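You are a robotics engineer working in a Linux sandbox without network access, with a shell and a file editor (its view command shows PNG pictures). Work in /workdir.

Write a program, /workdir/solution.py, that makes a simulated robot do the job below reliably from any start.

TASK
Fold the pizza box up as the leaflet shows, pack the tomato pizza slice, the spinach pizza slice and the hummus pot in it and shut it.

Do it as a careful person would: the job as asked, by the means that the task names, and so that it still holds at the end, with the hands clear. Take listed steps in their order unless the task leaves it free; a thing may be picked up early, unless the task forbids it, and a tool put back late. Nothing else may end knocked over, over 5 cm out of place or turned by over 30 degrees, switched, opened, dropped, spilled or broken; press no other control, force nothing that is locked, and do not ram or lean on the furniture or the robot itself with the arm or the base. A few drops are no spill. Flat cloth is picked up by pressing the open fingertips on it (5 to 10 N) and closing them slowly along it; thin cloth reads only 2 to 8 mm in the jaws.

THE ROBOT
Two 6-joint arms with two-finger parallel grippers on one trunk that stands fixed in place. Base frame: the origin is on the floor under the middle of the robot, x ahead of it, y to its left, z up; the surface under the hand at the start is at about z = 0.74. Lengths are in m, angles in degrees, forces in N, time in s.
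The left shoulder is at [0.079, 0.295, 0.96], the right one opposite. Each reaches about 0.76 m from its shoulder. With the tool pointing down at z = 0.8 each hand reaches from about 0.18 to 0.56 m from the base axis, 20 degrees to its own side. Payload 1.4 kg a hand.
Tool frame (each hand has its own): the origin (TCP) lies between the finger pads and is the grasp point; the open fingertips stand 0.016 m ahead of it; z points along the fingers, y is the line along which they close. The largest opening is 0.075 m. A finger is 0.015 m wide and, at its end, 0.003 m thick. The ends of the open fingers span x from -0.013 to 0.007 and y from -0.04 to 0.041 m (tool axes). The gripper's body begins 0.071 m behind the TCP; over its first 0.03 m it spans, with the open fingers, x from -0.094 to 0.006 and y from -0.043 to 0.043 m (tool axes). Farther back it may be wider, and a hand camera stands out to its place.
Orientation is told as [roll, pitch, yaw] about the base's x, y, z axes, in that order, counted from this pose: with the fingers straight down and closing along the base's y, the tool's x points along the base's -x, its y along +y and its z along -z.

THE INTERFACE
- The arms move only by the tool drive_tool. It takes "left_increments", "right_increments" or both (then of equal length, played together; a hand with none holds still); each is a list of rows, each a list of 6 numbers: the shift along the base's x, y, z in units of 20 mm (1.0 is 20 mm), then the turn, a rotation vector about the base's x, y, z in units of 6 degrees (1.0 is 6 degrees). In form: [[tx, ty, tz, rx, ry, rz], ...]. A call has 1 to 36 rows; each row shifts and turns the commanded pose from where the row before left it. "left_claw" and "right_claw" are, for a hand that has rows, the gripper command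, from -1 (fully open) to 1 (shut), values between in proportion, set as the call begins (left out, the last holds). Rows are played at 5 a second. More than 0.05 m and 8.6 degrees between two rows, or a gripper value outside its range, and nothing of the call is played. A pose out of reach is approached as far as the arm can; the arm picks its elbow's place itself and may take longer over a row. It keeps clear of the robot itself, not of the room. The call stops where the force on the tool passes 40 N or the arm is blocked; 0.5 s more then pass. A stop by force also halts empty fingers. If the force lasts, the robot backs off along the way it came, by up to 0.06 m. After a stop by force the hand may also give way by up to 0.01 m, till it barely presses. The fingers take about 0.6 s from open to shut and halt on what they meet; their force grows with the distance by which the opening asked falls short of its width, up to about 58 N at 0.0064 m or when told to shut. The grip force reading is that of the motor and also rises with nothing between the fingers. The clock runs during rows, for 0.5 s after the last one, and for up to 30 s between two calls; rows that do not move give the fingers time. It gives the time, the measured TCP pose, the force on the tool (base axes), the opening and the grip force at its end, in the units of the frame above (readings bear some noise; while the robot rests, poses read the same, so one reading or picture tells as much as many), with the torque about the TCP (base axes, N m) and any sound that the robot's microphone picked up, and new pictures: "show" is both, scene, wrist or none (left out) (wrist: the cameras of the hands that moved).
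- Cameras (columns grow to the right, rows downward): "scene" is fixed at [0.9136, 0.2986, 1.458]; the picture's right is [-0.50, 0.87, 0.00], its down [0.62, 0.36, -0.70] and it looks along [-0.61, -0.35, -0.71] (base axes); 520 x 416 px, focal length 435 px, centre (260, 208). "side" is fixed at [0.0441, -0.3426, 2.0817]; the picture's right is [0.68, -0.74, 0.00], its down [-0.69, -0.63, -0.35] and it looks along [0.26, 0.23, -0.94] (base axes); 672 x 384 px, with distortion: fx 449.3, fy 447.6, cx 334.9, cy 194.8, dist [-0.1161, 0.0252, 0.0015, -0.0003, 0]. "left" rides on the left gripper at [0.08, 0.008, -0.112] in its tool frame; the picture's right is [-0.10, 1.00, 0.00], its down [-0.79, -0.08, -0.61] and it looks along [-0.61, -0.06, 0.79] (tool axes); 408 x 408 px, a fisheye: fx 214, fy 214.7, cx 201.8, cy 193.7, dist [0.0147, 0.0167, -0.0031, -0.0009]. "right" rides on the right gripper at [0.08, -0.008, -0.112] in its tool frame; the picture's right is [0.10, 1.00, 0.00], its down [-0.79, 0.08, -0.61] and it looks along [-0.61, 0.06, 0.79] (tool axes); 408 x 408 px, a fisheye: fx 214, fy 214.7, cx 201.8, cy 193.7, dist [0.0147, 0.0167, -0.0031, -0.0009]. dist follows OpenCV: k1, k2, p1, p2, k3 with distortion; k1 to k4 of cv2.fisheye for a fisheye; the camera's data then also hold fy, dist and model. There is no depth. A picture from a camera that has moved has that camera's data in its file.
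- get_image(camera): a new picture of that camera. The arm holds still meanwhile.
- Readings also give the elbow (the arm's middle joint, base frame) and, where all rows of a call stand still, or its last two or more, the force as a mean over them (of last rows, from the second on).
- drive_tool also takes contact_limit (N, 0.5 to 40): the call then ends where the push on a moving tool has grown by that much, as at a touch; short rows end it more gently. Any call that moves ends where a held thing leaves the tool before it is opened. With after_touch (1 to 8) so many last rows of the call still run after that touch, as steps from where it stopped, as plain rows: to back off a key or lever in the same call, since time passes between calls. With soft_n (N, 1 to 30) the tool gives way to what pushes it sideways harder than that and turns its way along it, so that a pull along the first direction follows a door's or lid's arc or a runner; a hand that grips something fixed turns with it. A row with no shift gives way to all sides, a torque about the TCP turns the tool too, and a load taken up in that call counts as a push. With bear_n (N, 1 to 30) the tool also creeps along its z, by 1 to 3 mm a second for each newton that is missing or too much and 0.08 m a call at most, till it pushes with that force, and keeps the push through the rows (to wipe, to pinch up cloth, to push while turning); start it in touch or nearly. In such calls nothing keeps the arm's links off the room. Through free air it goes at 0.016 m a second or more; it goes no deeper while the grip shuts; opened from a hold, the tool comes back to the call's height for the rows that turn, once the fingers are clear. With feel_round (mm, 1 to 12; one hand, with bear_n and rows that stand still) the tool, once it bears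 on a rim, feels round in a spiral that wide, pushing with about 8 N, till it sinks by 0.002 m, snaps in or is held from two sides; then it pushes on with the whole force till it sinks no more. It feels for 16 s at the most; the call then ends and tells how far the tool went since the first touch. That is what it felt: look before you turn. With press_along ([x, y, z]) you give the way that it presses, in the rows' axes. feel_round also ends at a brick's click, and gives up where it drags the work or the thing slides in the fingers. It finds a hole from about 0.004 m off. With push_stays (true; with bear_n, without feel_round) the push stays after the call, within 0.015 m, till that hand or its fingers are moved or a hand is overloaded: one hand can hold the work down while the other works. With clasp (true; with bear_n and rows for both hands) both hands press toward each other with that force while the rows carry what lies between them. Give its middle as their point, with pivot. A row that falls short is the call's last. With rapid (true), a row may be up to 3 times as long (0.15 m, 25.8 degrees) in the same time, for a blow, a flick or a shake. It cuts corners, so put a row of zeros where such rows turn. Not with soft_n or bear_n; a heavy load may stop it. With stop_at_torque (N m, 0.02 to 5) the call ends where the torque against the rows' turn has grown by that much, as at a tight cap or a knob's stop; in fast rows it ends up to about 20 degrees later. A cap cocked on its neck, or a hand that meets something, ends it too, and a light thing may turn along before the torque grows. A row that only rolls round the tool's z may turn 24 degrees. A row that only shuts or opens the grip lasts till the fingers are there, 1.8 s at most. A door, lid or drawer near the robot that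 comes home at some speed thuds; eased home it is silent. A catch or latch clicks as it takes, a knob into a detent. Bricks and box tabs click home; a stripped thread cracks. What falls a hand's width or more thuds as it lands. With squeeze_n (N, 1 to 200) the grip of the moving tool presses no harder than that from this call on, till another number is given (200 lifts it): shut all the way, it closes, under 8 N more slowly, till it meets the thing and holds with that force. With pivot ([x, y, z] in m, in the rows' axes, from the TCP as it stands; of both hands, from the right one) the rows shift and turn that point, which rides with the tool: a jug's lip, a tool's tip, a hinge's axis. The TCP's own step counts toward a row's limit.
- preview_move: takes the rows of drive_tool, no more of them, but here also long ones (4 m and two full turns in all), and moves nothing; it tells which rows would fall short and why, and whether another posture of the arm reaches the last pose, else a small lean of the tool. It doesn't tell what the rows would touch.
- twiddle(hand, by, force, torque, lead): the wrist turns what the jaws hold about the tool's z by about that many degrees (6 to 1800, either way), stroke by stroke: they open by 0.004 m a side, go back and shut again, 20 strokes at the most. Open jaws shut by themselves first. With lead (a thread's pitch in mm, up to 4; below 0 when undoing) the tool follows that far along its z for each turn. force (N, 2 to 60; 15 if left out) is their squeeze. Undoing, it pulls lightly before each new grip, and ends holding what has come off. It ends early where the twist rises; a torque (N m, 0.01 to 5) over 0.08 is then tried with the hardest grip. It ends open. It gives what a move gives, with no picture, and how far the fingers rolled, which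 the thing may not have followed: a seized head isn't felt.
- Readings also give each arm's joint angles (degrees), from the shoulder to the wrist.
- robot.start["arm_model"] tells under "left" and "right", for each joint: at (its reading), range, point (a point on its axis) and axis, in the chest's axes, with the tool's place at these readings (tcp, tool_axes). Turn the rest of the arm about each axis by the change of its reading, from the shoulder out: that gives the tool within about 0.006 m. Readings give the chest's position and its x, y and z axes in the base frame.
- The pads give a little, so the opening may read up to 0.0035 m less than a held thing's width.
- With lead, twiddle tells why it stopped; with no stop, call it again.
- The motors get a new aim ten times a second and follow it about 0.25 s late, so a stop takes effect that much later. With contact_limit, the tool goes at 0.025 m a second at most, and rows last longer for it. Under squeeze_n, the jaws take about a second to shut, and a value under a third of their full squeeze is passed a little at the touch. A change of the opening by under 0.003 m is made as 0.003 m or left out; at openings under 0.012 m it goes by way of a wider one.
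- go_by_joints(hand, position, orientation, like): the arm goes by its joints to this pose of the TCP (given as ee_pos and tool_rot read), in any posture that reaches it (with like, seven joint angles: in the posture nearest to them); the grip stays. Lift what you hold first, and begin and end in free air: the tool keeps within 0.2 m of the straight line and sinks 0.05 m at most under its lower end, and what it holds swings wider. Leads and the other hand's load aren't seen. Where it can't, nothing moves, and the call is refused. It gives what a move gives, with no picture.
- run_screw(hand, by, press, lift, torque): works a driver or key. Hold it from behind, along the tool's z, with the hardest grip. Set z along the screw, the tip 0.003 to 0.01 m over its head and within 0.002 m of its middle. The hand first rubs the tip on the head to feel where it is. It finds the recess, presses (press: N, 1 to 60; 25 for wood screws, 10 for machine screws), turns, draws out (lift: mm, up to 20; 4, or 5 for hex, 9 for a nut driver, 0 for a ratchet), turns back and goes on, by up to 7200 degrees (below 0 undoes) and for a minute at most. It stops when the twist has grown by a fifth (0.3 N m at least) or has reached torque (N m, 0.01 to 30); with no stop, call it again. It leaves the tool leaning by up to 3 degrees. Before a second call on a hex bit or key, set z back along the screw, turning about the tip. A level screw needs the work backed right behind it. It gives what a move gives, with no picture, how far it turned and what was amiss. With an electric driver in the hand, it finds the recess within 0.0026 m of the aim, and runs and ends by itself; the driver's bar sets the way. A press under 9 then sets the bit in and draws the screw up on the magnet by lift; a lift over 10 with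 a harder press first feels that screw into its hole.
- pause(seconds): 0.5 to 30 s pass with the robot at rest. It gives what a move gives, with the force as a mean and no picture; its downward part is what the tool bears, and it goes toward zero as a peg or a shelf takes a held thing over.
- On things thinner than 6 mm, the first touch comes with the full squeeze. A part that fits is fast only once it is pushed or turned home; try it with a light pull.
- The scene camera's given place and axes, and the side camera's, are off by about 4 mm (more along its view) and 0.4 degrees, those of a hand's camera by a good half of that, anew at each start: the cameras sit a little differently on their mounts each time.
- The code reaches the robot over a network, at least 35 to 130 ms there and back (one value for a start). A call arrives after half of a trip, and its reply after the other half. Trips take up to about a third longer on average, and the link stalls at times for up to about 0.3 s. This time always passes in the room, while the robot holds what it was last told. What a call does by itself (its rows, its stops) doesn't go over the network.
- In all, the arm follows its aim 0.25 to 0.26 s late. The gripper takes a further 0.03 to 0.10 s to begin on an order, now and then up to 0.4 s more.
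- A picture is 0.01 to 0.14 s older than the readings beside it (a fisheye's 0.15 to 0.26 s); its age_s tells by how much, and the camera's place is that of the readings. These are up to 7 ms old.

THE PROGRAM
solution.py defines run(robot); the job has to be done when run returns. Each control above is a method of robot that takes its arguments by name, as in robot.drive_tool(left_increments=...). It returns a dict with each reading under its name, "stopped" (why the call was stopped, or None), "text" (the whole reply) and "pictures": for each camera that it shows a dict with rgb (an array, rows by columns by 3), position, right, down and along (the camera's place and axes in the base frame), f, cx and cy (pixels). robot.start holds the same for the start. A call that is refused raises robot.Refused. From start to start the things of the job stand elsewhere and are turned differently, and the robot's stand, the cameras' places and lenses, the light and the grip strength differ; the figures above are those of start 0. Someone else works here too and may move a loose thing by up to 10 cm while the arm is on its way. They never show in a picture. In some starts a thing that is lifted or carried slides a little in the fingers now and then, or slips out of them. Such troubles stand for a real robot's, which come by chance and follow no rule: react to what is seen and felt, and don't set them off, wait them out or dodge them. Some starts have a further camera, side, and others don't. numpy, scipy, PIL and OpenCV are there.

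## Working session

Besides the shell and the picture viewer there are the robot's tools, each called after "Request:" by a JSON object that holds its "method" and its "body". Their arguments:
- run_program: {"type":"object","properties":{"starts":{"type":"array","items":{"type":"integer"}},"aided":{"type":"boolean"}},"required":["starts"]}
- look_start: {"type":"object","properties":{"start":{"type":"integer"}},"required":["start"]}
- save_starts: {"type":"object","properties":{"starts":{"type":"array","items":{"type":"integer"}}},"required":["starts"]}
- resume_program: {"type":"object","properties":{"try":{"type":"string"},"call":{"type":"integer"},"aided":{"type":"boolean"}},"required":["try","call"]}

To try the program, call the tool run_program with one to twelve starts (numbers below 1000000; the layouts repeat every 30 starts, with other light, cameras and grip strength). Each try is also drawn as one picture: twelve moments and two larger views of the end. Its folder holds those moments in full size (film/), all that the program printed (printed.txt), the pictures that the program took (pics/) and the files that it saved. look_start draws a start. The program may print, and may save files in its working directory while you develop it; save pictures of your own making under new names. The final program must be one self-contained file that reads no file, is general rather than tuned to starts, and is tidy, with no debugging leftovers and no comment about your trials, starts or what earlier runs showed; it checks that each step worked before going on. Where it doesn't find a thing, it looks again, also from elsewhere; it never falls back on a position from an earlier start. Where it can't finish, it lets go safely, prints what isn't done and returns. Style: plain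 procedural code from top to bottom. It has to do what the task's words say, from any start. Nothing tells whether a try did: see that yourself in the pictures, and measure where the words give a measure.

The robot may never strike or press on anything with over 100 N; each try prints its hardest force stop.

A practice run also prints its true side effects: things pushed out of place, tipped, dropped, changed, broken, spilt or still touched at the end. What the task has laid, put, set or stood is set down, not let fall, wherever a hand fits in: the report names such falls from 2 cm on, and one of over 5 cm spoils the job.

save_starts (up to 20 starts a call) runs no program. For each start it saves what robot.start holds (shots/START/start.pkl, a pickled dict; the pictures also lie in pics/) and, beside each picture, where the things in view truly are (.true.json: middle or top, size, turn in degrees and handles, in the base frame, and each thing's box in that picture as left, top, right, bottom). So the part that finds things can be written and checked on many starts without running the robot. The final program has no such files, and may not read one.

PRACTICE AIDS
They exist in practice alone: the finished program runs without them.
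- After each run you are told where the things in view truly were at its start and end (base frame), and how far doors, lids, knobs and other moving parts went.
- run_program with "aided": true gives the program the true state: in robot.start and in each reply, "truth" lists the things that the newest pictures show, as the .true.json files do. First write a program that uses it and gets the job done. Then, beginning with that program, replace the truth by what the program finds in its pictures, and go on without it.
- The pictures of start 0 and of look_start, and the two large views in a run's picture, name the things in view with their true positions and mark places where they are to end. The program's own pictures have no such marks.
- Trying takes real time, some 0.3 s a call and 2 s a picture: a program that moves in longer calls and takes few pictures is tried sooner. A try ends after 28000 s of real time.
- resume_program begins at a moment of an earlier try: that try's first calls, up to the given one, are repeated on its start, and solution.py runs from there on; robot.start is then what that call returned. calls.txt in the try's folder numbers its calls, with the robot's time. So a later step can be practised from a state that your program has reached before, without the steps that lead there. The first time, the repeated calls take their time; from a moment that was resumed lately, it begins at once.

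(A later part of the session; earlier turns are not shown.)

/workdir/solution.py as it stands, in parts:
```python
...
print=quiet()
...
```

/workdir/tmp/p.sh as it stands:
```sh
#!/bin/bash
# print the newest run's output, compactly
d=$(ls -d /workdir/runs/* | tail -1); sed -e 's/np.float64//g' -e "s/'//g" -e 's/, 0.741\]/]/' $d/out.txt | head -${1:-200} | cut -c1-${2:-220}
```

```bash
cd /workdir; ls; ls runs | tail -5; wc -l src/*.py; cat src/a_geom.py
```

```text
pics
runs
shots
solution.py
src
start0
tmp
035_start28
036_start28
037_start28
038_start28
039_start28
  144 src/a_geom.py
  147 src/b_track.py
  193 src/c_arm.py
  181 src/d_fold.py
   90 src/dev.py
  755 total
import numpy as np
import cv2
from scipy.spatial.transform import Rotation


# ---------------------------------------------------------------- poses

def unit(v):
    v = np.asarray(v, float)
    return v / np.linalg.norm(v)


def turn(vector_deg):
    return Rotation.from_rotvec(np.asarray(vector_deg, float), degrees=True).as_matrix()


def turn_vector(matrix):
    return Rotation.from_matrix(matrix).as_rotvec(degrees=True)


def pose(position=(0, 0, 0), matrix=None):
    T = np.eye(4)
    T[:3, 3] = position
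    if matrix is not None:
        T[:3, :3] = matrix
    return T


def inverse(T):
    return pose(-T[:3, :3].T @ T[:3, 3], T[:3, :3].T)


def apply(T, points):
    return np.asarray(points, float) @ T[:3, :3].T + T[:3, 3]


def about(point, vector_deg):
    """The motion that turns space about a line through a point."""
    R = turn(vector_deg)
    return pose(np.asarray(point, float) - R @ np.asarray(point, float), R)


def tool_matrix(roll, pitch, yaw):
    return Rotation.from_euler("xyz", [roll, pitch, yaw], degrees=True).as_matrix() @ np.diag([-1.0, 1.0, -1.0])


def read_pose(reply, hand):
    return pose(reply[hand + "_ee_pos"], tool_matrix(*reply[hand + "_tool_rot"]))


# ---------------------------------------------------------------- cameras

def camera_pose(picture):
    axes = np.stack([picture["right"], picture["down"], picture["along"]], 1)
    u, _, vt = np.linalg.svd(axes)
    return pose(picture["position"], u @ vt)


def project(picture, points):
    """Pixels of points that are given in the camera's own frame."""
    x, y, z = points[..., 0], points[..., 1], points[..., 2]
    if picture.get("model") == "fisheye":
        k = picture["dist"]
        r = np.hypot(x, y) + 1e-12
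        angle = np.minimum(np.arctan2(r, z), 1.5)
        a2 = angle * angle
        scale = angle * (1 + a2 * (k[0] + a2 * (k[1] + a2 * (k[2] + a2 * k[3])))) / r
        x, y = x * scale, y * scale
    else:
        z = np.maximum(z, 1e-3)
        x, y = np.clip(x / z, -1.5, 1.5), np.clip(y / z, -1.5, 1.5)
        if picture.get("dist") is not None:
            k1, k2, p1, p2, k3 = picture["dist"]
            r2 = x * x + y * y
            scale = 1 + r2 * (k1 + r2 * (k2 + r2 * k3))
            x, y = (x * scale + 2 * p1 * x * y + p2 * (r2 + 2 * x * x),
                    y * scale + p1 * (r2 + 2 * y * y) + 2 * p2 * x * y)
    return np.stack([picture["f"] * x + picture["cx"], picture.get("fy", picture["f"]) * y + picture["cy"]], -1)


def sample(image, pixels):
    flat = pixels.reshape(-1, pixels.shape[-2], 2).astype(np.float32)
    values = cv2.remap(image, flat[..., 0], flat[..., 1], cv2.INTER_LINEAR, borderMode=cv2.BORDER_CONSTANT)
    return values.reshape(pixels.shape[:-1] + image.shape[2:])


# ---------------------------------------------------------------- the blank
# Box frame, in m: origin on the table under the floor's middle, x to the far side wall, y to the front wall.

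CARD = 0.0026
MID = CARD / 2


def mirrored(half):
    return half + [(-x, y) for x, y in reversed(half)]


def blank_panels():
    """name: (parent, point on the crease, axis of the fold, outline), as the blank lies flat."""
    panels = {
        "floor": (None, (0, 0), (1, 0), mirrored([(91.5, -81.5), (91.5, 81.5)])),
        "front": ("floor", (0, 81.5), (1, 0), mirrored([(91.5, 81.5), (91.5, 130.6)])),
        "top": ("front", (0, 130.6), (1, 0), mirrored([(88.2, 130.6), (88.2, 137.4)])),
        "inner": ("top", (0, 137.4), (1, 0), mirrored([(88.2, 137.4), (86.2, 184.2), (67, 184.2), (65, 187),
                                                        (35, 187), (33, 184.2)])),
        "back": ("floor", (0, -81.5), (-1, 0), mirrored([(91.5, -130.8), (91.5, -81.5)])),
        "lid": ("back", (0, -130.8), (-1, 0), mirrored([(87, -284.2), (87, -130.8)])),
        "flap": ("lid", (0, -284.2), (-1, 0), mirrored([(70.5, -324.5), (82, -284.2)])),
    }
    for name, s in (("far", 1), ("near", -1)):
        def side(points):
            return [(s * x, y) for x, y in points][::s]
        panels[name + " side"] = ("floor", (s * 91.5, 0), (0, -s),
                                  side([(91.5, -78.3), (140.6, -78.3), (140.6, 78.3), (91.5, 78.3)]))
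        panels[name + " front ear"] = (name + " side", (0, 78.3), (1, 0),
                                       side([(94.5, 78.3), (138.8, 78.3), (138.8, 119), (128, 137.5), (94.5, 137.5)]))
        panels[name + " back ear"] = (name + " side", (0, -78.3), (-1, 0),
                                      side([(94.5, -133.5), (128, -133.5), (138.8, -115), (138.8, -78.3), (94.5, -78.3)]))
        panels[name + " wing"] = ("lid", (s * 87, 0), (0, -s),
                                  side([(87, -275.7), (127.6, -261), (127.6, -180), (116.3, -157.7), (104.3, -143.7), (87, -135)]))
    return {name: (parent, np.array([*point, 0]) / 1000 + [0, 0, MID], np.array([*axis, 0.0]), np.array(outline) / 1000)
            for name, (parent, point, axis, outline) in panels.items()}


PANELS = blank_panels()
HINGES = [name for name in PANELS if name != "floor"]


def panel_poses(angles):
    """For each panel, the motion that takes it from where it lies flat to where it stands at these fold angles."""
    poses = {"floor": np.eye(4)}
    for name in HINGES:
        parent, point, axis, _ = PANELS[name]
        poses[name] = poses[parent] @ about(point, axis * angles.get(name, 0.0))
    return poses


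def inside(outline, points):
    """Which of the points lie within a polygon."""
    a, b = outline, np.roll(outline, -1, 0)
    x, y = points[..., 0, None], points[..., 1, None]
    spans = (a[:, 1] > y) != (b[:, 1] > y)
    cross = a[:, 0] + (y - a[:, 1]) * (b[:, 0] - a[:, 0]) / (b[:, 1] - a[:, 1] + 1e-15)
    return (spans & (x < cross)).sum(-1) % 2 == 1
```

```bash
cd /workdir; cat src/c_arm.py; cat src/dev.py
```

```text
from a_geom import *


# ---------------------------------------------------------------- the arms

HANDS = ("left", "right")
JOINTS = [0, 1, 3, 4, 5, 6]
STIFFNESS = np.array([80.0, 80, 80, 10, 10, 10])      # N m per radian
TIP = 0.016                                            # the fingertips stand this far ahead of the TCP
WIDEST = 0.075

world = {}                                             # the robot, its last reply and all that is known of the scene


def start_arms(robot):
    reply = robot.start
    world.update(robot=robot, reply=reply)
    for hand in HANDS:
        model = reply["arm_model"][hand]
        chest = pose(reply["chest position"], np.array(reply["chest axes"]).T)
        u, _, vt = np.linalg.svd(chest[:3, :3] @ np.array(model["tool_axes"]).T)
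        world[hand] = {
            "points": apply(chest, np.array(model["point"])[JOINTS]),
            "axes": np.array([unit(chest[:3, :3] @ model["axis"][k]) for k in JOINTS]),
            "at": np.array(model["at"])[JOINTS], "range": np.array(model["range"])[JOINTS],
            "tool": pose(apply(chest, model["tcp"]), u @ vt),
            "command": read_pose(reply, hand),
            "offset": np.zeros(6),                     # true joint angles less those read
            "usual offset": np.zeros(6),
            "lag": np.array([[0.33, 1.05, 0.45, 0.55, 0.75, 0.45], [-0.37, -1.15, -0.9, -0.47, -0.8, -0.6]]),
            "push": np.zeros(6),
        }


def forward(hand, joints):
    """The tool's pose at these joint angles, and its Jacobian."""
    arm = world[hand]
    T, points, axes = np.eye(4), [], []
    for point, axis, angle in zip(arm["points"], arm["axes"], joints - arm["at"]):
        points.append(apply(T, point))
        axes.append(T[:3, :3] @ axis)
        R = cv2.Rodrigues(axis * np.radians(angle))[0]
        T = T @ pose(point - R @ point, R)
    T = T @ arm["tool"]
    return T, np.hstack([np.cross(axes, T[:3, 3] - points), axes]).T


def pose_error(goal, T):
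    return np.r_[goal[:3, 3] - T[:3, 3], cv2.Rodrigues(goal[:3, :3] @ T[:3, :3].T)[0].ravel()]


def solve(hand, goal, joints):
    """Joint angles for a tool pose, from a guess near by, and whether they meet it."""
    for _ in range(25):
        T, J = forward(hand, joints)
        error = pose_error(goal, T)
        if np.abs(error).max() < 2e-5:
            return joints, True
        step = np.degrees(np.linalg.solve(J.T @ J + 1e-6 * np.eye(6), J.T @ error))
        joints = joints + step / max(1.0, np.abs(step).max() / 25)
    return joints, False


def read_joints(hand):
    reply = world["reply"]
    return solve(hand, read_pose(reply, hand), np.array(reply[hand + "_joint angles"])[JOINTS])[0]


def true_pose(hand):
    return forward(hand, read_joints(hand) + world[hand]["offset"])[0]


def tip_pose(point, matrix, finger=0, opening=0.0):
    """The tool's pose that has the fingertips (or one of them: -1 or 1 along the tool's y) at a point."""
    return pose(np.asarray(point, float) - matrix @ [0, finger * opening / 2, TIP], matrix)


def between(a, b, step, turn_step=4.0):
    """Poses from after a up to b, evenly spaced."""
    shift, spin = b[:3, 3] - a[:3, 3], turn_vector(b[:3, :3] @ a[:3, :3].T)
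    count = int(max(1, np.ceil(np.linalg.norm(shift) / step), np.ceil(np.linalg.norm(spin) / turn_step)))
    return [pose(a[:3, 3] + shift * k / count, turn(spin * k / count) @ a[:3, :3]) for k in range(1, count + 1)]


def command_rows(hand, path, pushes):
    """Commands that make the soft, rubbing joints follow a path of true poses and push with the given forces."""
    arm = world[hand]
    joints = [read_joints(hand) + arm["offset"]]
    for goal in path:
        joints.append(solve(hand, goal, joints[-1])[0])
    joints = np.array(joints)
    loads = [np.degrees(forward(hand, q)[1].T @ push / STIFFNESS) for q, push in zip(joints, [arm["push"]] + pushes)]
    loads = [load / max(1.0, np.abs(load).max() / 12.5) for load in loads]
    steps = np.diff(joints, axis=0)
    middle, half = arm["lag"].mean(0), (arm["lag"][0] - arm["lag"][1]) / 2
    commands, lead = [], np.zeros(6)
    for k, step in enumerate(steps):
        ahead = steps[k:k + 3].sum(0) if k + 1 < len(steps) else steps[max(0, k - 2):].sum(0)
        lead = np.where(np.abs(ahead) > 0.06, np.sign(ahead), lead * 0.7)
        if k == 0:
            commands.append(joints[0] + middle + half * lead * 0.8 + loads[0])
        commands.append(joints[k + 1] + middle + half * lead + loads[k + 1])
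    return [forward(hand, q - arm["offset"])[0] for q in commands], joints


def play(commands, claws=None, **options):
    """Send lists of commanded poses, one for each hand that moves. Gives whether all was played as asked."""
    rows = {}
    for hand, poses in commands.items():
        rows[hand], last = [], world[hand]["command"]
        for goal in poses:
            for T in between(last, goal, 0.045, 8.0):
                error = pose_error(T, last)
                rows[hand].append(np.r_[error[:3] / 0.02, np.degrees(error[3:]) / 6].round(5).tolist())
                last = T
        world[hand]["command"] = last
    count = max(len(r) for r in rows.values())
    for first in range(0, count, 36):
        call = dict(options)
        if first + 36 < count:
            call.pop("show", None)
        for hand, r in rows.items():
            call[hand + "_increments"] = (r + [[0.0] * 6] * (count - len(r)))[first:first + 36]
            if claws and hand in claws:
                call[hand + "_claw"] = float(1 - 2 * claws[hand] / WIDEST)
        reply = world["reply"] = world["robot"].drive_tool(**call)
        if reply["stopped"] or "out of reach" in reply["text"]:
            print("stopped:", reply["stopped"], [l for l in reply["text"].split("\n") if "reach" in l])
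            for hand in HANDS if reply["stopped"] else rows:
                world[hand].update(command=read_pose(reply, hand), push=np.zeros(6))
            return False
    return True


def follow(hand, path, push=None, push_at=(0, 0, TIP), opening=None, rest=1, learn=False, **options):
    """Take the tool along true poses, one a row, while its push on the work goes over to the given force."""
    arm = world[hand]
    forces = np.broadcast_to(np.zeros(3) if push is None else np.asarray(push, float), (len(path), 3))
    pushes = []
    for k, (T, force) in enumerate(zip(path, forces)):
        share = min(1, (k + 1) / min(len(path), 4))
        pushes.append(arm["push"] * (1 - share) + share * np.r_[force, np.cross(T[:3, :3] @ push_at, force)])
    commands, joints = command_rows(hand, path, list(pushes))
    arm["push"] = pushes[-1]
    done = play({hand: commands + commands[-1:] * rest}, None if opening is None else {hand: opening}, **options)
    if done and learn and len(joints) > 3:
        reached = read_joints(hand)
        lag = solve(hand, arm["command"], reached)[0] - reached
        last = joints[-1] - joints[-4]
        for j in np.where((np.abs(last) > 0.4) & (np.abs(last) < 5))[0]:
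            way = int(last[j] < 0)
            arm["lag"][way, j] += 0.3 * np.clip(lag[j] - arm["lag"][way, j], -0.5, 0.5)
    return done


def eased(path):
    """The same path, with its last stretch taken more and more slowly."""
    if len(path) < 2:
        return path
    last = between(path[-2], path[-1], 1.0, 360)[-1]
    shift, spin = last[:3, 3] - path[-2][:3, 3], turn_vector(last[:3, :3] @ path[-2][:3, :3].T)
    return path[:-1] + [pose(last[:3, 3] - shift * f, turn(-spin * f) @ last[:3, :3]) for f in (0.45, 0.15, 0.0)]


def move(hand, *goals, step=0.02, turn_step=5.0, **options):
    path, last = [], true_pose(hand)
    for goal in goals:
        path += between(last, goal, step, turn_step)
        last = goal
    return follow(hand, eased(path), learn=options.get("push") is None, **options)


def settle(hand, goal, within=0.0012, tries=4):
    """Nudge the tool till it is at its goal; a joint that has hardly any way to go is left where it is."""
    arm = world[hand]
    weight = np.array([1000, 1000, 700, 60, 60, 40.0])
    middle, half = arm["lag"].mean(0), (arm["lag"][0] - arm["lag"][1]) / 2
    for _ in range(tries):
        joints = read_joints(hand)
        T, J = forward(hand, joints + arm["offset"])
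        error = pose_error(goal, T) * weight
        if np.linalg.norm(error[:3]) < within * 1000 and np.linalg.norm(error[3:]) < 1.5:
            break
        used = np.ones(6, bool)
        for _ in range(6):
            step = np.zeros(6)
            step[used] = np.degrees(np.linalg.lstsq(J[:, used] * weight[:, None], error, rcond=0.002)[0])
            size = np.where(used, np.abs(step), np.inf)
            if size.min() > 0.2 or used.sum() == 2:
                break
            used[size.argmin()] = False
        aims = [joints + middle + f * step + g * half * np.sign(step) for f, g in ((0, 0.6), (0.6, 0.9), (1, 0.95))]
        play({hand: [forward(hand, q)[0] for q in aims]})
from a_geom import *
from b_track import *
from c_arm import *
import pickle, copy, os
np.set_printoptions(suppress=True,linewidth=200,precision=2)
TRUE={'pizza box right side':'near side','pizza box left side':'far side','pizza box right front ear':'near front ear','pizza box left front ear':'far front ear','pizza box right back ear':'near back ear','pizza box left back ear':'far back ear','pizza box front wall':'front','pizza box wall top':'top','pizza box inner wall':'inner','pizza box back wall':'back','pizza box lid':'lid','pizza box lid flap':'flap','pizza box right lid wing':'near wing','pizza box left lid wing':'far wing'}
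def take_truth(reply):
    for t in reply.get('truth',[]):
        if t['name'] in TRUE: world['true angles'][TRUE[t['name']]]=t['now']
        if t['name']=='pizza box': world['true box']=t
def short(a): return {"".join(w[0] for w in k.split()) if " " in k else k:round(float(v)) for k,v in a.items() if abs(v)>0.9}
LOG=[]
def dev_start(robot,state=None,call=None):
    world['base']=0
    if state:
        w=pickle.load(open(state,'rb')); world.update(w); world.update(robot=robot,reply=robot.start); world['base']=(call or w['call'])
        for h in HANDS: world[h]['push']=np.r_[world[h]['push'],0,0,0][:6]
        return
    start_arms(robot); world['true angles']={}; take_truth(robot.start); b=world['true box']
    world['box']=pose([*b['centre'][:2],0.74],turn([0,0,b['yaw']-180])); world['angles']={}
    for h in HANDS: look(h,first=True)
def save(name):
    world['call']=world['base']+world['robot']._n-1
    pickle.dump({k:v for k,v in world.items() if k not in('robot',)},open(name+'.pkl','wb')); print('saved',name,'at call',world['call'])
def make_view(hand,picture,spread):
    arm=world[hand]; q=read_joints(hand); T,J=forward(hand,q+arm['offset'])
    mount=inverse(read_pose(world['reply'],hand))@camera_pose(picture)
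    A=J*np.r_[[np.pi/180]*3,[1]*3][:,None]
    light,free=prepare(picture)
    return dict(picture=picture,pose=T@mount,mount=mount,centre=T[:3,3],light=light,free=free,covariance=A@np.diag((spread*np.array([.3,.5,.5,.8,.8,.8]))**2)@A.T+np.diag([1e-3]*3+[.1]*3)**2)
def look(hand,first=False,tag=''):
    if not first: world['reply']=dict(world['reply'],**world['robot'].get_image(camera=hand))
    reply=world['reply']; take_truth(reply)
    v=make_view(hand,reply['pictures'][hand],3 if first else 1)
    b=world['true box']; B=pose([*b['centre'][:2],0.74],turn([0,0,b['yaw']-180]))
    ang=dict(world['true angles'])
    before=true_pose(hand)
    LOG.append(dict(hand=hand,reply=reply,view={k:copy.copy(x) for k,x in v.items() if k not in('light','free')},box=B,angles=dict(ang),tag=tag))
    B2,a2,sd=fit_box([v],B,ang,[.0005,.0005,.0002,.1,.1,.3],{},reaches=(25,16,10,6,4,3,3) if first else (10,6,4,3,3))
    T=v['pose']@inverse(v['mount']); q=read_joints(hand)
    if len(v['matched'])>40: world[hand]['offset']=solve(hand,T,q)[0]-q
    world['box']=B2; world['angles']=ang
    LOG[-1].update(pose=v['pose'],box2=B2)
    Tb=inverse(B2)@true_pose(hand); o=reply[hand+'_opening']
    print('look',tag,hand,len(v['matched']),'/',v['expected'],'corr',(pose_error(true_pose(hand),before)[:3]*1000).round(1),'tips',(apply(Tb,[[0,-o/2,TIP],[0,o/2,TIP]])*1000).round(1).tolist(),short(ang),b['centre'],b['yaw'],b['tilt'],'F',reply[hand+'_force'],'g',reply[hand+'_grasp_force'])
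def dump(): pickle.dump(LOG,open('log.pkl','wb'))
def mm(*a): return np.array(a,float)/1000
def inbox(point,rpy,finger=0,opening=0): return world['box']@tip_pose(np.array(point)/1000,tool_matrix(*rpy),finger,opening)
def RM(yaw,*turns):
    R=tool_matrix(0,0,yaw)
    for t in turns: R=turn(t)@R
    return R
def at(point,R,finger=0,opening=0): return world['box']@tip_pose(np.array(point)/1000,R,finger,opening/1000)
def peek(hand,tag=''):
    world['reply']=dict(world['reply'],**world['robot'].get_image(camera=hand)); r=world['reply']; take_truth(r); b=world['true box']
    print(tag,short(world['true angles']),b['centre'][:2],b['yaw'],b['tilt'] or '',rd(hand))

def tp(point,R,local=(0,0,16)): return world['box']@pose(np.array(point)/1000-R@(np.array(local)/1000),R)
def err(h,G): print('   err',(world['box'][:3,:3].T@pose_error(G,true_pose(h))[:3]*1000).round(1))
def where(h,local=(0,0,16)): return (apply(inverse(world['box'])@true_pose(h),np.array(local)/1000)*1000).round(1)

def cosd(a): return np.cos(np.radians(a))
def sind(a): return np.sin(np.radians(a))
def rd(h): r=world['reply']; return f"w {r[h+'_opening']*1000:.1f} g {r[h+'_grasp_force']} F {r[h+'_force']}"

import builtins
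def quiet():
    """send prints to a file of their own, so the run's reply stays short"""
    f=open('out.txt','w'); old=builtins.print
    def p(*a,**k): k['file']=f; old(*a,**k); f.flush()
    import c_arm,dev,sys
    for m in list(sys.modules.values()):
        if getattr(m,'__file__',None) and '/workdir/src' in m.__file__: m.print=p
    return p

def preview(paths):
    call={}; n=max(len(p) for p in paths.values())
    for h,p in paths.items():
        last=world[h]['command']; rows=[]
        for T in p+p[-1:]*(n-len(p)):
            e=pose_error(T,last); rows.append(np.r_[e[:3]/0.02,np.degrees(e[3:])/6].round(5).tolist()); last=T
        call[h+'_increments']=rows
    return world['robot'].preview_move(**call)

SEEN={}
def short(a):
    out={}
    for k,v in a.items():
        if abs(v-SEEN.get(k,0))>0.9: SEEN[k]=v; out["".join(w[0] for w in k.split()) if " " in k else k]=round(float(v))
    return out
```

```bash
cd /workdir; cat src/d_fold.py; cat solution.py
```

```text
from dev import *

CREASE = 0.0042 / 0.157        # N m for each degree of spring and metre of crease
LENGTH = {"far side": 157, "near side": 157, "far wing": 140, "near wing": 140, "flap": 164}

def crease_frame(name, along):
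    parent, point, axis, _ = PANELS[name]
    out = np.cross([0, 0, 1.0], axis)
    T = pose(point + np.abs(axis) * along / 1000, np.stack([out, -axis, [0, 0, 1]], 1))
    return world["box"] @ panel_poses(world["angles"])[parent] @ T

def wrench(T, at_, force):
    return np.r_[force, np.cross(T[:3, :3] @ at_, force)]

def stiffness(hand, at_):
    T, J = forward(hand, read_joints(hand))
    Jp = J[:3] + np.cross(J[3:].T, T[:3, :3] @ at_).T
    return np.linalg.inv(Jp @ (Jp / STIFFNESS).T)

def first_lift(hand, name, along, yaw, top, L=49, inset=2, squeeze=17, press=24, step=6, slack=11):
    R0 = tool_matrix(0, 0, yaw); wide = (L + inset + slack) / 1000
    def frame():
        C = crease_frame(name, along)
        R = world["box"][:3, :3] @ R0
        return C, R, -np.sign(R[:, 1] @ C[:3, 0])
    def G(z, w=wide):
        C, R, inner = frame()
        return tip_pose(apply(C, mm(-inset, 0, z + 1.3)), turn(2.3 * C[:3, 1]) @ R, inner, w)
    move(hand, G(70), G(25), opening=wide, squeeze_n=200); look(hand)
    move(hand, G(8), step=0.01); settle(hand, G(8)); move(hand, G(0), step=0.003, push=[0, 0, 0])
    follow(hand, [G(0)] * 3, push=[0, 0, -12]); print('  pressed', rd(hand))
    follow(hand, [G(0, wide - slack / 1000 * f) for f in (0, .25, .5, .75, 1, 1, 1)], push=[0, 0, -12], opening=0, squeeze_n=9); peek(hand, "closed")
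    T = true_pose(hand)
    follow(hand, [T] * 4, push=[0, 0, -press]); follow(hand, [T] * 2, push=[0, 0, -press], opening=0, squeeze_n=squeeze); peek(hand, "gripped")
    C, R, inner = frame(); T0 = true_pose(hand)
    pivot = apply(T0, [0, inner * world["reply"][hand + "_opening"] / 2, TIP])
    for a in range(step, top + 1, step):
        w = world["reply"][hand + "_opening"]
        ok = follow(hand, [tip_pose(pivot, turn(-C[:3, 1] * (a - f * step)) @ T0[:3, :3], inner, w) for f in (.67, .33, 0)],
                    push=[0, 0, -press + max(0, a - 18) * 0.25], push_at=(0, inner * w / 2, TIP))
        if not ok or world["reply"][hand + "_opening"] < 0.02: break
        if a % 12 == 0: peek(hand, f"  roll {a}")
    peek(hand, f"rolled {a}")
    T = true_pose(hand); w = world["reply"][hand + "_opening"]
    follow(hand, [T] * 3 + [pose([0, 0, z]) @ T for z in (.002, .004, .006)], push=[0, 0, 0], opening=min(w + 0.008, WIDEST), squeeze_n=200)
    play({hand: [world[hand]["command"]] * 2}, {hand: WIDEST})
    move(hand, T @ pose([0, 0, -0.045]), G(70)); look(hand)

def hold(hand, u, v, R=None, press=25):
    s = 1 if hand == "right" else -1
    if R is None: R = RM(0, [35 * s, 0, 0])
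    G = lambda z: tp((u, v, z + 2.6 + 2), R)
    move(hand, G(90), opening=0, squeeze_n=200); look(hand)
    move(hand, G(10)); settle(hand, G(10), within=0.002); move(hand, G(0), step=0.004, push=[0, 0, 0])
    follow(hand, [G(0)] * 6, push=[0, 0, -press], rest=2); look(hand, tag="held")

def unhold(hand, up=90):
    T = true_pose(hand)
    follow(hand, [T] * 4 + [pose([0, 0, z]) @ T for z in (.003, .008)], push=[0, 0, 0])
    move(hand, pose([0, 0, up / 1000]) @ T)

def moment(a, s, length):
    return CREASE * length / 1000 * max(0, min(a - s, a - 0.66 * (a - 20)))

def bear(hand, poses, forces, at_, rows=4, gain=0.4, tag="", **options):
    extra = np.zeros(3)
    for k in range(0, len(poses), rows):
        if not follow(hand, poses[k:k + rows], push=[f + extra for f in forces[k:k + rows]], push_at=at_, **options): raise SystemExit
        T = true_pose(hand); e = apply(poses[k:k + rows][-1], at_) - apply(T, at_)
        d = np.clip(stiffness(hand, at_) @ e * gain, -1, 1); extra += d; world[hand]["push"] += wrench(T, at_, d)
        B = world["box"][:3, :3].T
        peek(hand, f"{tag} at {where(hand, at_ * 1000)} err {(B @ e * 1000).round(1)} F {(B @ world[hand]['push'][:3]).round(1)}")

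def sweep(hand, name, along, R0, L, top, extra_moment=lambda a: 0):
    def frame():
        C = crease_frame(name, along); R = world["box"][:3, :3] @ R0
        return C, R, np.sign(R[:, 1] @ C[:3, 0])
    C, R, outer = frame()
    at_ = mm(7 if abs(R0[2, 0]) > 0.1 else 0, outer * 37.5, 16)
    def G(r, z): return pose(apply(C, mm(r, 0, z)) - R @ at_, R)
    def here(): return apply(inverse(C) @ true_pose(hand), at_)[[0, 2]] * 1000
    s = world["angles"][name]
    r0 = L * cosd(s) + 9
    move(hand, G(r0, 70), opening=WIDEST, squeeze_n=200); move(hand, G(r0, L * sind(s) + 15)); look(hand); C, R, outer = frame()
    move(hand, G(r0, 2.5), step=0.008); settle(hand, G(r0, 1.5), within=0.002)
    follow(hand, [G(r, 1.5) for r in np.linspace(r0, r0 - 9, 4)] + [G(r0 - 9, 1.5)] * 4, push=C[:3, :3] @ [-3, 0, 0], push_at=at_)
    peek(hand, f"touch {here().round(1)}")
    deep = L * sind(s + 2) - here()[1]
    def spot(a):
        if a < 90: return np.array([L * cosd(a) + 1.3 * sind(a), L * sind(a) - deep])
        return (L - deep) * np.array([cosd(a), sind(a)]) + 1.3 * np.array([sind(a), -cosd(a)])
    extra = 0
    def force(a):
        f = (moment(a, s, LENGTH[name]) + extra_moment(a)) * 1000 / (L if a < 90 else L - deep) + extra
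        return C[:3, :3] @ (np.array([-sind(a), 0, cosd(a)]) * f - np.array([cosd(a), 0, sind(a)]) * np.interp(a, [30, 80], [3.5, 0.7]))
    a0 = s
    for a1 in list(np.linspace(s, top, 9)[1:]) + [top] * 2:
        angles = np.linspace(a0, a1, 5)[1:]; a0 = a1
        if not follow(hand, [G(*spot(a)) for a in angles], push=[force(a) for a in angles], push_at=at_): raise SystemExit
        t = C[:3, :3] @ [-sind(a1), 0, cosd(a1)]; short_ = (spot(a1) - here()) @ [-sind(a1), cosd(a1)] / 1000
        extra += np.clip(0.6 * short_ / (t @ np.linalg.inv(stiffness(hand, at_)) @ t), -1.5, 1.5)
        peek(hand, f"{name} {a1:.0f} at {here().round(1)} short {short_ * 1000:.1f} F {np.linalg.norm(world[hand]['push'][:3]):.1f}")
    back = np.linspace(top, 95, 6); f = world[hand]["push"][:3]
    follow(hand, [G(*spot(x)) for x in back] + [G(14, 42), G(22, 46)], push=[f * (x - 95) / (top - 95) for x in back] + [np.zeros(3)] * 2, push_at=at_)
    move(hand, G(24, 90)); look(hand, tag="swept")

def ear(hand, side, end, top=159, squeeze=16, start=0, z=31):
    su, sv = (1 if side == "far" else -1), (1 if end == "front" else -1)
    name = f"{side} {end} ear"; d = 44 if su > 0 else 33
    def G(a, z, out=0):
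        way = 90 * sv + su * sv * a
        return tp((su * (91.5 + out) + d * cosd(way), sv * 78.3 + d * sind(way), z), RM(way - 180 * (su > 0)))
    lean = 36 * cosd(world["angles"][side + " side"]) + d * sind(start - world["angles"].get(name, 0))
    move(hand, G(start, 100, lean), opening=0.05, squeeze_n=200); move(hand, G(start, 68, lean)); look(hand)
    move(hand, G(start, z + 1, lean), step=0.01); settle(hand, G(start, z, lean), within=0.002); peek(hand, f"  down {where(hand)}")
    follow(hand, [G(start, z, lean * f) for f in (1, 1, 1, .7, .4, 0, 0)], opening=0, squeeze_n=squeeze); peek(hand, f"  pinched {where(hand)}")
    for a0, a1 in ((start, 55), (55, 110), (110, top)):
        follow(hand, [G(a, z) for a in np.linspace(a0, a1, 8)[1:]]); peek(hand, f"  twist {a1} {where(hand)}")
    follow(hand, [G(a, z) for a in np.linspace(top, 92, 10)[1:]]); peek(hand, f"  back {where(hand)}")
    follow(hand, [G(92, z)] * 3, opening=0.02, squeeze_n=200)
    move(hand, G(92, 100)); look(hand, tag="ear")

def sounds(): return [l for l in world['reply']['text'].split('\n') if 'ound' in l or 'click' in l] or ''

def front(hand="left", u=-5, tilt=0, upto=99):
    B = world["box"][:3, :3]
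    def G(v, z, lean, w): return tp((u, v, z), RM(0, [0, -tilt, 0], [-lean, 0, 0]), (0, -w / 2, 16))
    move(hand, G(196, 70, 30, 0), opening=0, squeeze_n=200); move(hand, G(196, 30, 30, 0)); look(hand)
    move(hand, G(196, 5, 30, 0), step=0.008); settle(hand, G(196, 3, 30, 0), within=0.002); peek(hand, f"down {where(hand)}")
    way = np.array([(196, 3, 30, 0, 0, 0), (183, 3, 30, 0, -1, 0), (179, 15, 30, 0, -1.5, 0), (174, 29, 30, 0, -2, 0), (168, 39.5, 30, 0, -2.3, 0), (152, 58.5, 30, 0, -2.5, 0), (130, 75, 30, 0, -2.3, -.4),
                    (105, 84, 30, 20, -2.1, -1), (77, 84, 32, 40, -2.1, -2), (59, 76, 34, 58, -2, -3.5), (49, 65, 35, 58, -1.8, -5), (44, 53, 35, 56, -1.5, -7), (43, 45, 28, 48, -2, -8),
                    (43, 37, 16, 45, -3, -8), (45, 31, 4, 42, -3, -7)])
    extra = np.zeros(3)
    for a, b in zip(way, way[1:upto]):
        for again in range(3):
            rows = [a + (b - a) * f for f in ((1, 1, 1) if again else (.25, .5, .75, 1))]
            poses = [G(*r[:4]) for r in rows]; at_ = mm(0, -b[3] / 2, 16)
            follow(hand, poses, push=[B @ [0, *r[4:]] + extra for r in rows], push_at=at_, opening=b[3] / 1000)
            T = true_pose(hand); e = apply(poses[-1], at_) - apply(T, at_)
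            d = np.clip(stiffness(hand, at_) @ e * 0.5, -1.5, 1.5); extra += d; world[hand]["push"] += wrench(T, at_, d)
            peek(hand, f"aim {b[:2]} at {where(hand, at_ * 1000)} F {(B.T @ world[hand]['push'][:3]).round(1)} {sounds()}")
            if e[2] > -0.005 or b[0] > 70 and b[1] > 20: break
    if upto < 99: return
    save('rolled')
    close_wall(hand, u)

def close_wall(hand, u):
    def G(v, z): return tp((u, v, z), RM(0))
    def st(tag): peek(hand, f"{tag} {where(hand)} {sounds()}")
    follow(hand, [G(66, 30)] * 3, push=world["box"][:3, :3] @ [0, -1, -3]); st("upright")
    play({hand: [world[hand]["command"]] * 8}, {hand: 0}, squeeze_n=14); st("closed")
    T = true_pose(hand); z = where(hand)[2]
    follow(hand, [G(77, z)] * 4); st("centred"); save('closed')
    for f in (8, 14, 20, 24, 27):
        follow(hand, [G(77, where(hand)[2])] * 4, push=[0, 0, -f]); st(f"press {f}")
        if where(hand)[2] < 8: break
    T = true_pose(hand)
    follow(hand, [T] * 4); follow(hand, [T] * 4, opening=0.035, squeeze_n=200); st("opened")
    move(hand, pose([0, 0, 0.08]) @ T); look(hand)

def rehold(hand, press=22):
    if abs(world[hand]["push"][2]) < 5:
        T = true_pose(hand); follow(hand, [T] * 4, push=[0, 0, -press])

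def ways(hand, way, u=-5, tilt=0, tol=5):
    B = world["box"][:3, :3]; way = np.array(way, float)
    def G(v, z, lean, w): return tp((u, v, z), RM(0, [0, -tilt, 0], [-lean, 0, 0]), (0, -w / 2, 16))
    extra = np.zeros(3)
    for a, b in zip(way, way[1:]):
        for again in range(3):
            rows = [a + (b - a) * f for f in ((1, 1, 1) if again else (.25, .5, .75, 1))]
            poses = [G(*r[:4]) for r in rows]; at_ = mm(0, -b[3] / 2, 16)
            ok = follow(hand, poses, push=[B @ [0, *r[4:]] + extra for r in rows], push_at=at_, opening=b[3] / 1000)
            T = true_pose(hand); e = apply(poses[-1], at_) - apply(T, at_)
            d = np.clip(stiffness(hand, at_) @ e * 0.5, -1.5, 1.5); extra += d
            peek(hand, f"aim {b[:2]} at {where(hand, at_ * 1000)} F {(B.T @ world[hand]['push'][:3]).round(1)} {sounds()}")
            if ok: world[hand]["push"] += wrench(T, at_, d)
            else: rehold("right")
            if e[2] > -tol / 1000: break
        if e[2] < -0.012: print('stuck'); return
def FG(v, z, lean, w, u=-5): return tp((u, v, z), RM(0, [-lean, 0, 0]), (0, -w / 2, 16))
import sys; sys.path.insert(0,'/workdir/src')
from d_fold import *
print=quiet()
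def run(robot):
    dev_start(robot,'/workdir/runs/038_start28/rolled.pkl')
    hand='left'; rehold('right')
    def st(tag): peek(hand, f"{tag} {where(hand)} {sounds()}")
    play({hand: [world[hand]["command"]] * 5}, {hand: 0}, squeeze_n=12); st("closed")
    T0=true_pose(hand); B=world['box']
    for f in (8,14,19,24):
        follow(hand,[T0]*4,push=[0,0,-f]); st(f'press {f}'); rehold('right')
    for lean in (4,8,12,16,20):
        T=about(apply(B,mm(0,83,51)),B[:3,0]*lean)@T0
        follow(hand,[T]*4,push=[0,0,-18]); st(f'lean {lean}'); rehold('right')
        if world['true angles']['top']>84: break
    T = true_pose('left')
    follow('left', [T] * 4); follow('left', [T] * 4, opening=0.035, squeeze_n=200); peek('left',"opened")
    move('left', pose([0, 0, 0.07]) @ T); peek('left','up'); save('front')
    dump()
```

```bash
cd /workdir; cat runs/038_start28/solution.py; grep -n "aim\|down" runs/038_start28/out.txt | tail -32 | cut -c1-210; cat tmp/q.sh; python3 - <<'E'
import json
t=json.load(open('shots/28/pics/000_scene.true.json')) if __import__('os').path.exists('shots/28/pics/000_scene.true.json') else None
import glob
print(glob.glob('shots/28/*'),glob.glob('shots/28/*/*'))
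E
```

```text
import sys; sys.path.insert(0,'/workdir/src')
from d_fold import *
print=quiet()
def run(robot):
    dev_start(robot,'/workdir/runs/037_start28/sides.pkl')
    move('right',tp((0,-130,120),RM(90,[28,0,0])))
    unhold('left',70); hold('left',55,172,RM(0,[-42,0,0]),press=16)
    move('right',tp((90,-120,110),RM(90)))
    ear('right','far','back',start=-10); ear('right','near','back',start=-15)
    ear('right','near','front',start=-25); ear('right','far','front',start=10)
    move('right',tp((-10,-35,110),RM(0,[17,0,0])))
    hold('right',-10,-35,RM(0,[17,0,0]),press=22)
    unhold('left',40); save('prefront')
    front(upto=5)
    ways('left',[(168,39.5,30,0,-2,0),(150,50,30,0,-2.5,0),(128,58,30,0,-3,0),(102,68,30,20,-3,-1),(80,72,33,35,-3.5,-2),(68,70,35,40,-5,-5),(58,62,35,40,-4,-7),(55,52,33,38,-3,-8),(56,44,22,33,-3,-8),(57,36,8,29,-2,-9),(59,27,0,26,-1,-10),(63,20,0,21,0,-10),(68,16,0,16,1,-10),(73,14,0,10,1,-10)],tol=4)
    save('rolled')
    T = true_pose('left')
    follow('left', [T] * 4); follow('left', [T] * 4, opening=0.035, squeeze_n=200); peek('left',"opened")
    move('left', pose([0, 0, 0.07]) @ T); peek('left','up')
    dump()
4:  down [ 104.  -120.3   31.4] {} [0.383, -0.127] -175.0  w 49.9 g 0.1 F [-1.3, 0.3, 2.9]
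12:  down [-113.2 -109.1   30.3] {} [0.383, -0.127] -175.0  w 50.5 g 0.0 F [0.3, -2.1, 2.8]
20:  down [-112.7  108.    30.9] {} [0.381, -0.127] -176.0 1 w 50.5 g 0.0 F [0.3, 0.8, 2.1]
28:  down [103.9 121.4  32.2] {} [0.381, -0.127] -176.0  w 50.5 g 0.0 F [-2.6, -2.1, 1.6]
39:down [ -6.  196.2   3.5] {} [0.393, -0.13] -172.0  w 0.0 g 43.5 F [0.2, 0.4, 2.6]
40:aim [183.   3.] at [ -5.7 185.4   2.8] F [ 0.  -1.5 -0.4]  {'inner': 10} [0.393, -0.13] -172.0  w 0.0 g 43.2 F [-6.4, 5.4, 3.9]
41:aim [179.  15.] at [ -5.2 183.9  11.2] F [-0.1 -2.4 -0.1]  {'top': 1, 'inner': 15} [0.393, -0.13] -172.0  w 0.0 g 42.9 F [0.3, 3.8, -4.0]
42:aim [174.  29.] at [ -5.1 178.   27.6] F [-0.2 -3.4 -0.3]  {'front': 3, 'top': 6, 'inner': 24} [0.393, -0.13] -172.0  w 0.0 g 43.4 F [0.7, 4.7, -3.4]
43:aim [168.   39.5] at [ -5.3 170.9  39.4] F [-0.2 -4.3 -0.7]  {'front': 6, 'top': 10, 'inner': 30} [0.393, -0.13] -172.0  w 0.0 g 42.9 F [-0.1, 5.8, -3.0]
44:aim [150.  50.] at [ -5.4 155.2  49. ] F [-0.  -2.5  0. ]  {'top': 14, 'inner': 49} [0.393, -0.13] -172.0  w 0.0 g 42.9 F [-6.0, 8.5, 3.0]
45:aim [128.  58.] at [ -4.8 127.6  58.6] F [-0.  -3.8 -0.5]  {'front': 22, 'inner': 67} [0.393, -0.13] -172.0  w 0.0 g 42.9 F [-6.1, 7.5, 2.0]
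46:aim [102.  68.] at [-4.6 97.3 71.3] F [-0.  -3.8 -1.6]  {'ns': 87, 'nfe': 84, 'front': 48, 'top': 13, 'inner': 71, 'fs': 83, 'ffe': 81} [0.393, -0.13] -172.0  w 20.0 g 0.1 F [-6.9, 8.2, 2.3]
47:aim [80. 72.] at [-4.9 73.2 75.1] F [ 0.  -3.9 -2.6]  {'nfe': 87, 'front': 69, 'top': 11, 'inner': 67, 'fs': 81, 'ffe': 85} [0.393, -0.13] -172.0  w 34.8 g 0.0 F [-5.6, 6.5, 4.7]
48:aim [68. 70.] at [-5.  60.5 71.2] F [ 0.  -4.3 -5.2]  {'nfe': 88, 'front': 79, 'inner': 70, 'ffe': 87} [0.393, -0.13] -172.0  w 40.0 g 0.5 F [-1.4, 2.3, 5.7]
49:aim [58. 62.] at [-4.2 57.6 55.5] F [ 0.  -1.7 -6.3]  {'front': 81, 'inner': 93} [0.393, -0.13] -172.0  w 40.0 g 0.6 F [-3.6, 4.4, 6.5]
50:aim [55. 52.] at [-4.6 57.3 49.3] F [-0.2  0.3 -6. ]  {'front': 82, 'inner': 102, 'fs': 84, 'ffe': 88} [0.393, -0.13] -172.0  w 37.4 g 1.8 F [-3.6, 3.1, 6.6]
51:aim [56. 44.] at [-4.5 56.9 40. ] F [-0.3  0.2 -5.8]  {'nfe': 89, 'front': 87, 'inner': 118, 'fs': 86, 'ffe': 89} [0.393, -0.13] -172.0  w 31.6 g 1.2 F [-5.2, 5.0, 5.9]
53:aim [57. 36.] at [-4.2 55.6 35.1] F [0. 0. 0.]  {'front': 89, 'top': 9, 'inner': 127} [0.393, -0.13] -172.0  w 28.7 g 1.2 F [-0.4, 0.3, 1.2]
54:aim [59. 27.] at [-5.2 59.9 23.8] F [-0.4  2.7 -6.8]  {'front': 90, 'top': 14, 'inner': 133, 'fs': 88} [0.393, -0.13] -172.0  w 27.5 g 1.4 F [-6.6, 5.9, 6.5]
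56:aim [63. 20.] at [-3.6 64.  18. ] F [0. 0. 0.]  {'ns': 88, 'top': 33, 'inner': 127} [0.393, -0.13] -172.0  w 21.7 g 1.1 F [0.8, 0.0, 0.3]
58:aim [68. 16.] at [-3.8 68.7 18.1] F [0. 0. 0.]  {'top': 43, 'inner': 125} [0.393, -0.13] -172.0  w 15.7 g 8.4 F [-0.8, -0.5, -0.1]
60:aim [73. 14.] at [-3.7 74.4 16.8] F [0. 0. 0.]  {'top': 55, 'inner': 121, 'fs': 88} [0.393, -0.13] -172.0  w 10.7 g 5.4 F [-1.6, 2.5, 0.1]
#!/bin/bash
/workdir/tmp/p.sh 500 260 | grep -v '^look  ' | sed -E 's/\[0\.[0-9]+, -?0\.[0-9]+\] -?[0-9]+\.0//' | tail -n ${1:-30} | cut -c1-${2:-200}
['shots/28/start.pkl', 'shots/28/pics'] ['shots/28/pics/000_scene.png', 'shots/28/pics/000_left.json', 'shots/28/pics/000_left.png', 'shots/28/pics/000_side.true.json', 'shots/28/pics/000_scene.json', 'shots/28/pics/000_scene.true.json', 'shots/28/pics/000_right.true.json', 'shots/28/pics/000_right.png', 'shots/28/pics/000_left.true.json', 'shots/28/pics/000_side.json', 'shots/28/pics/000_right.json', 'shots/28/pics/000_side.png']
```

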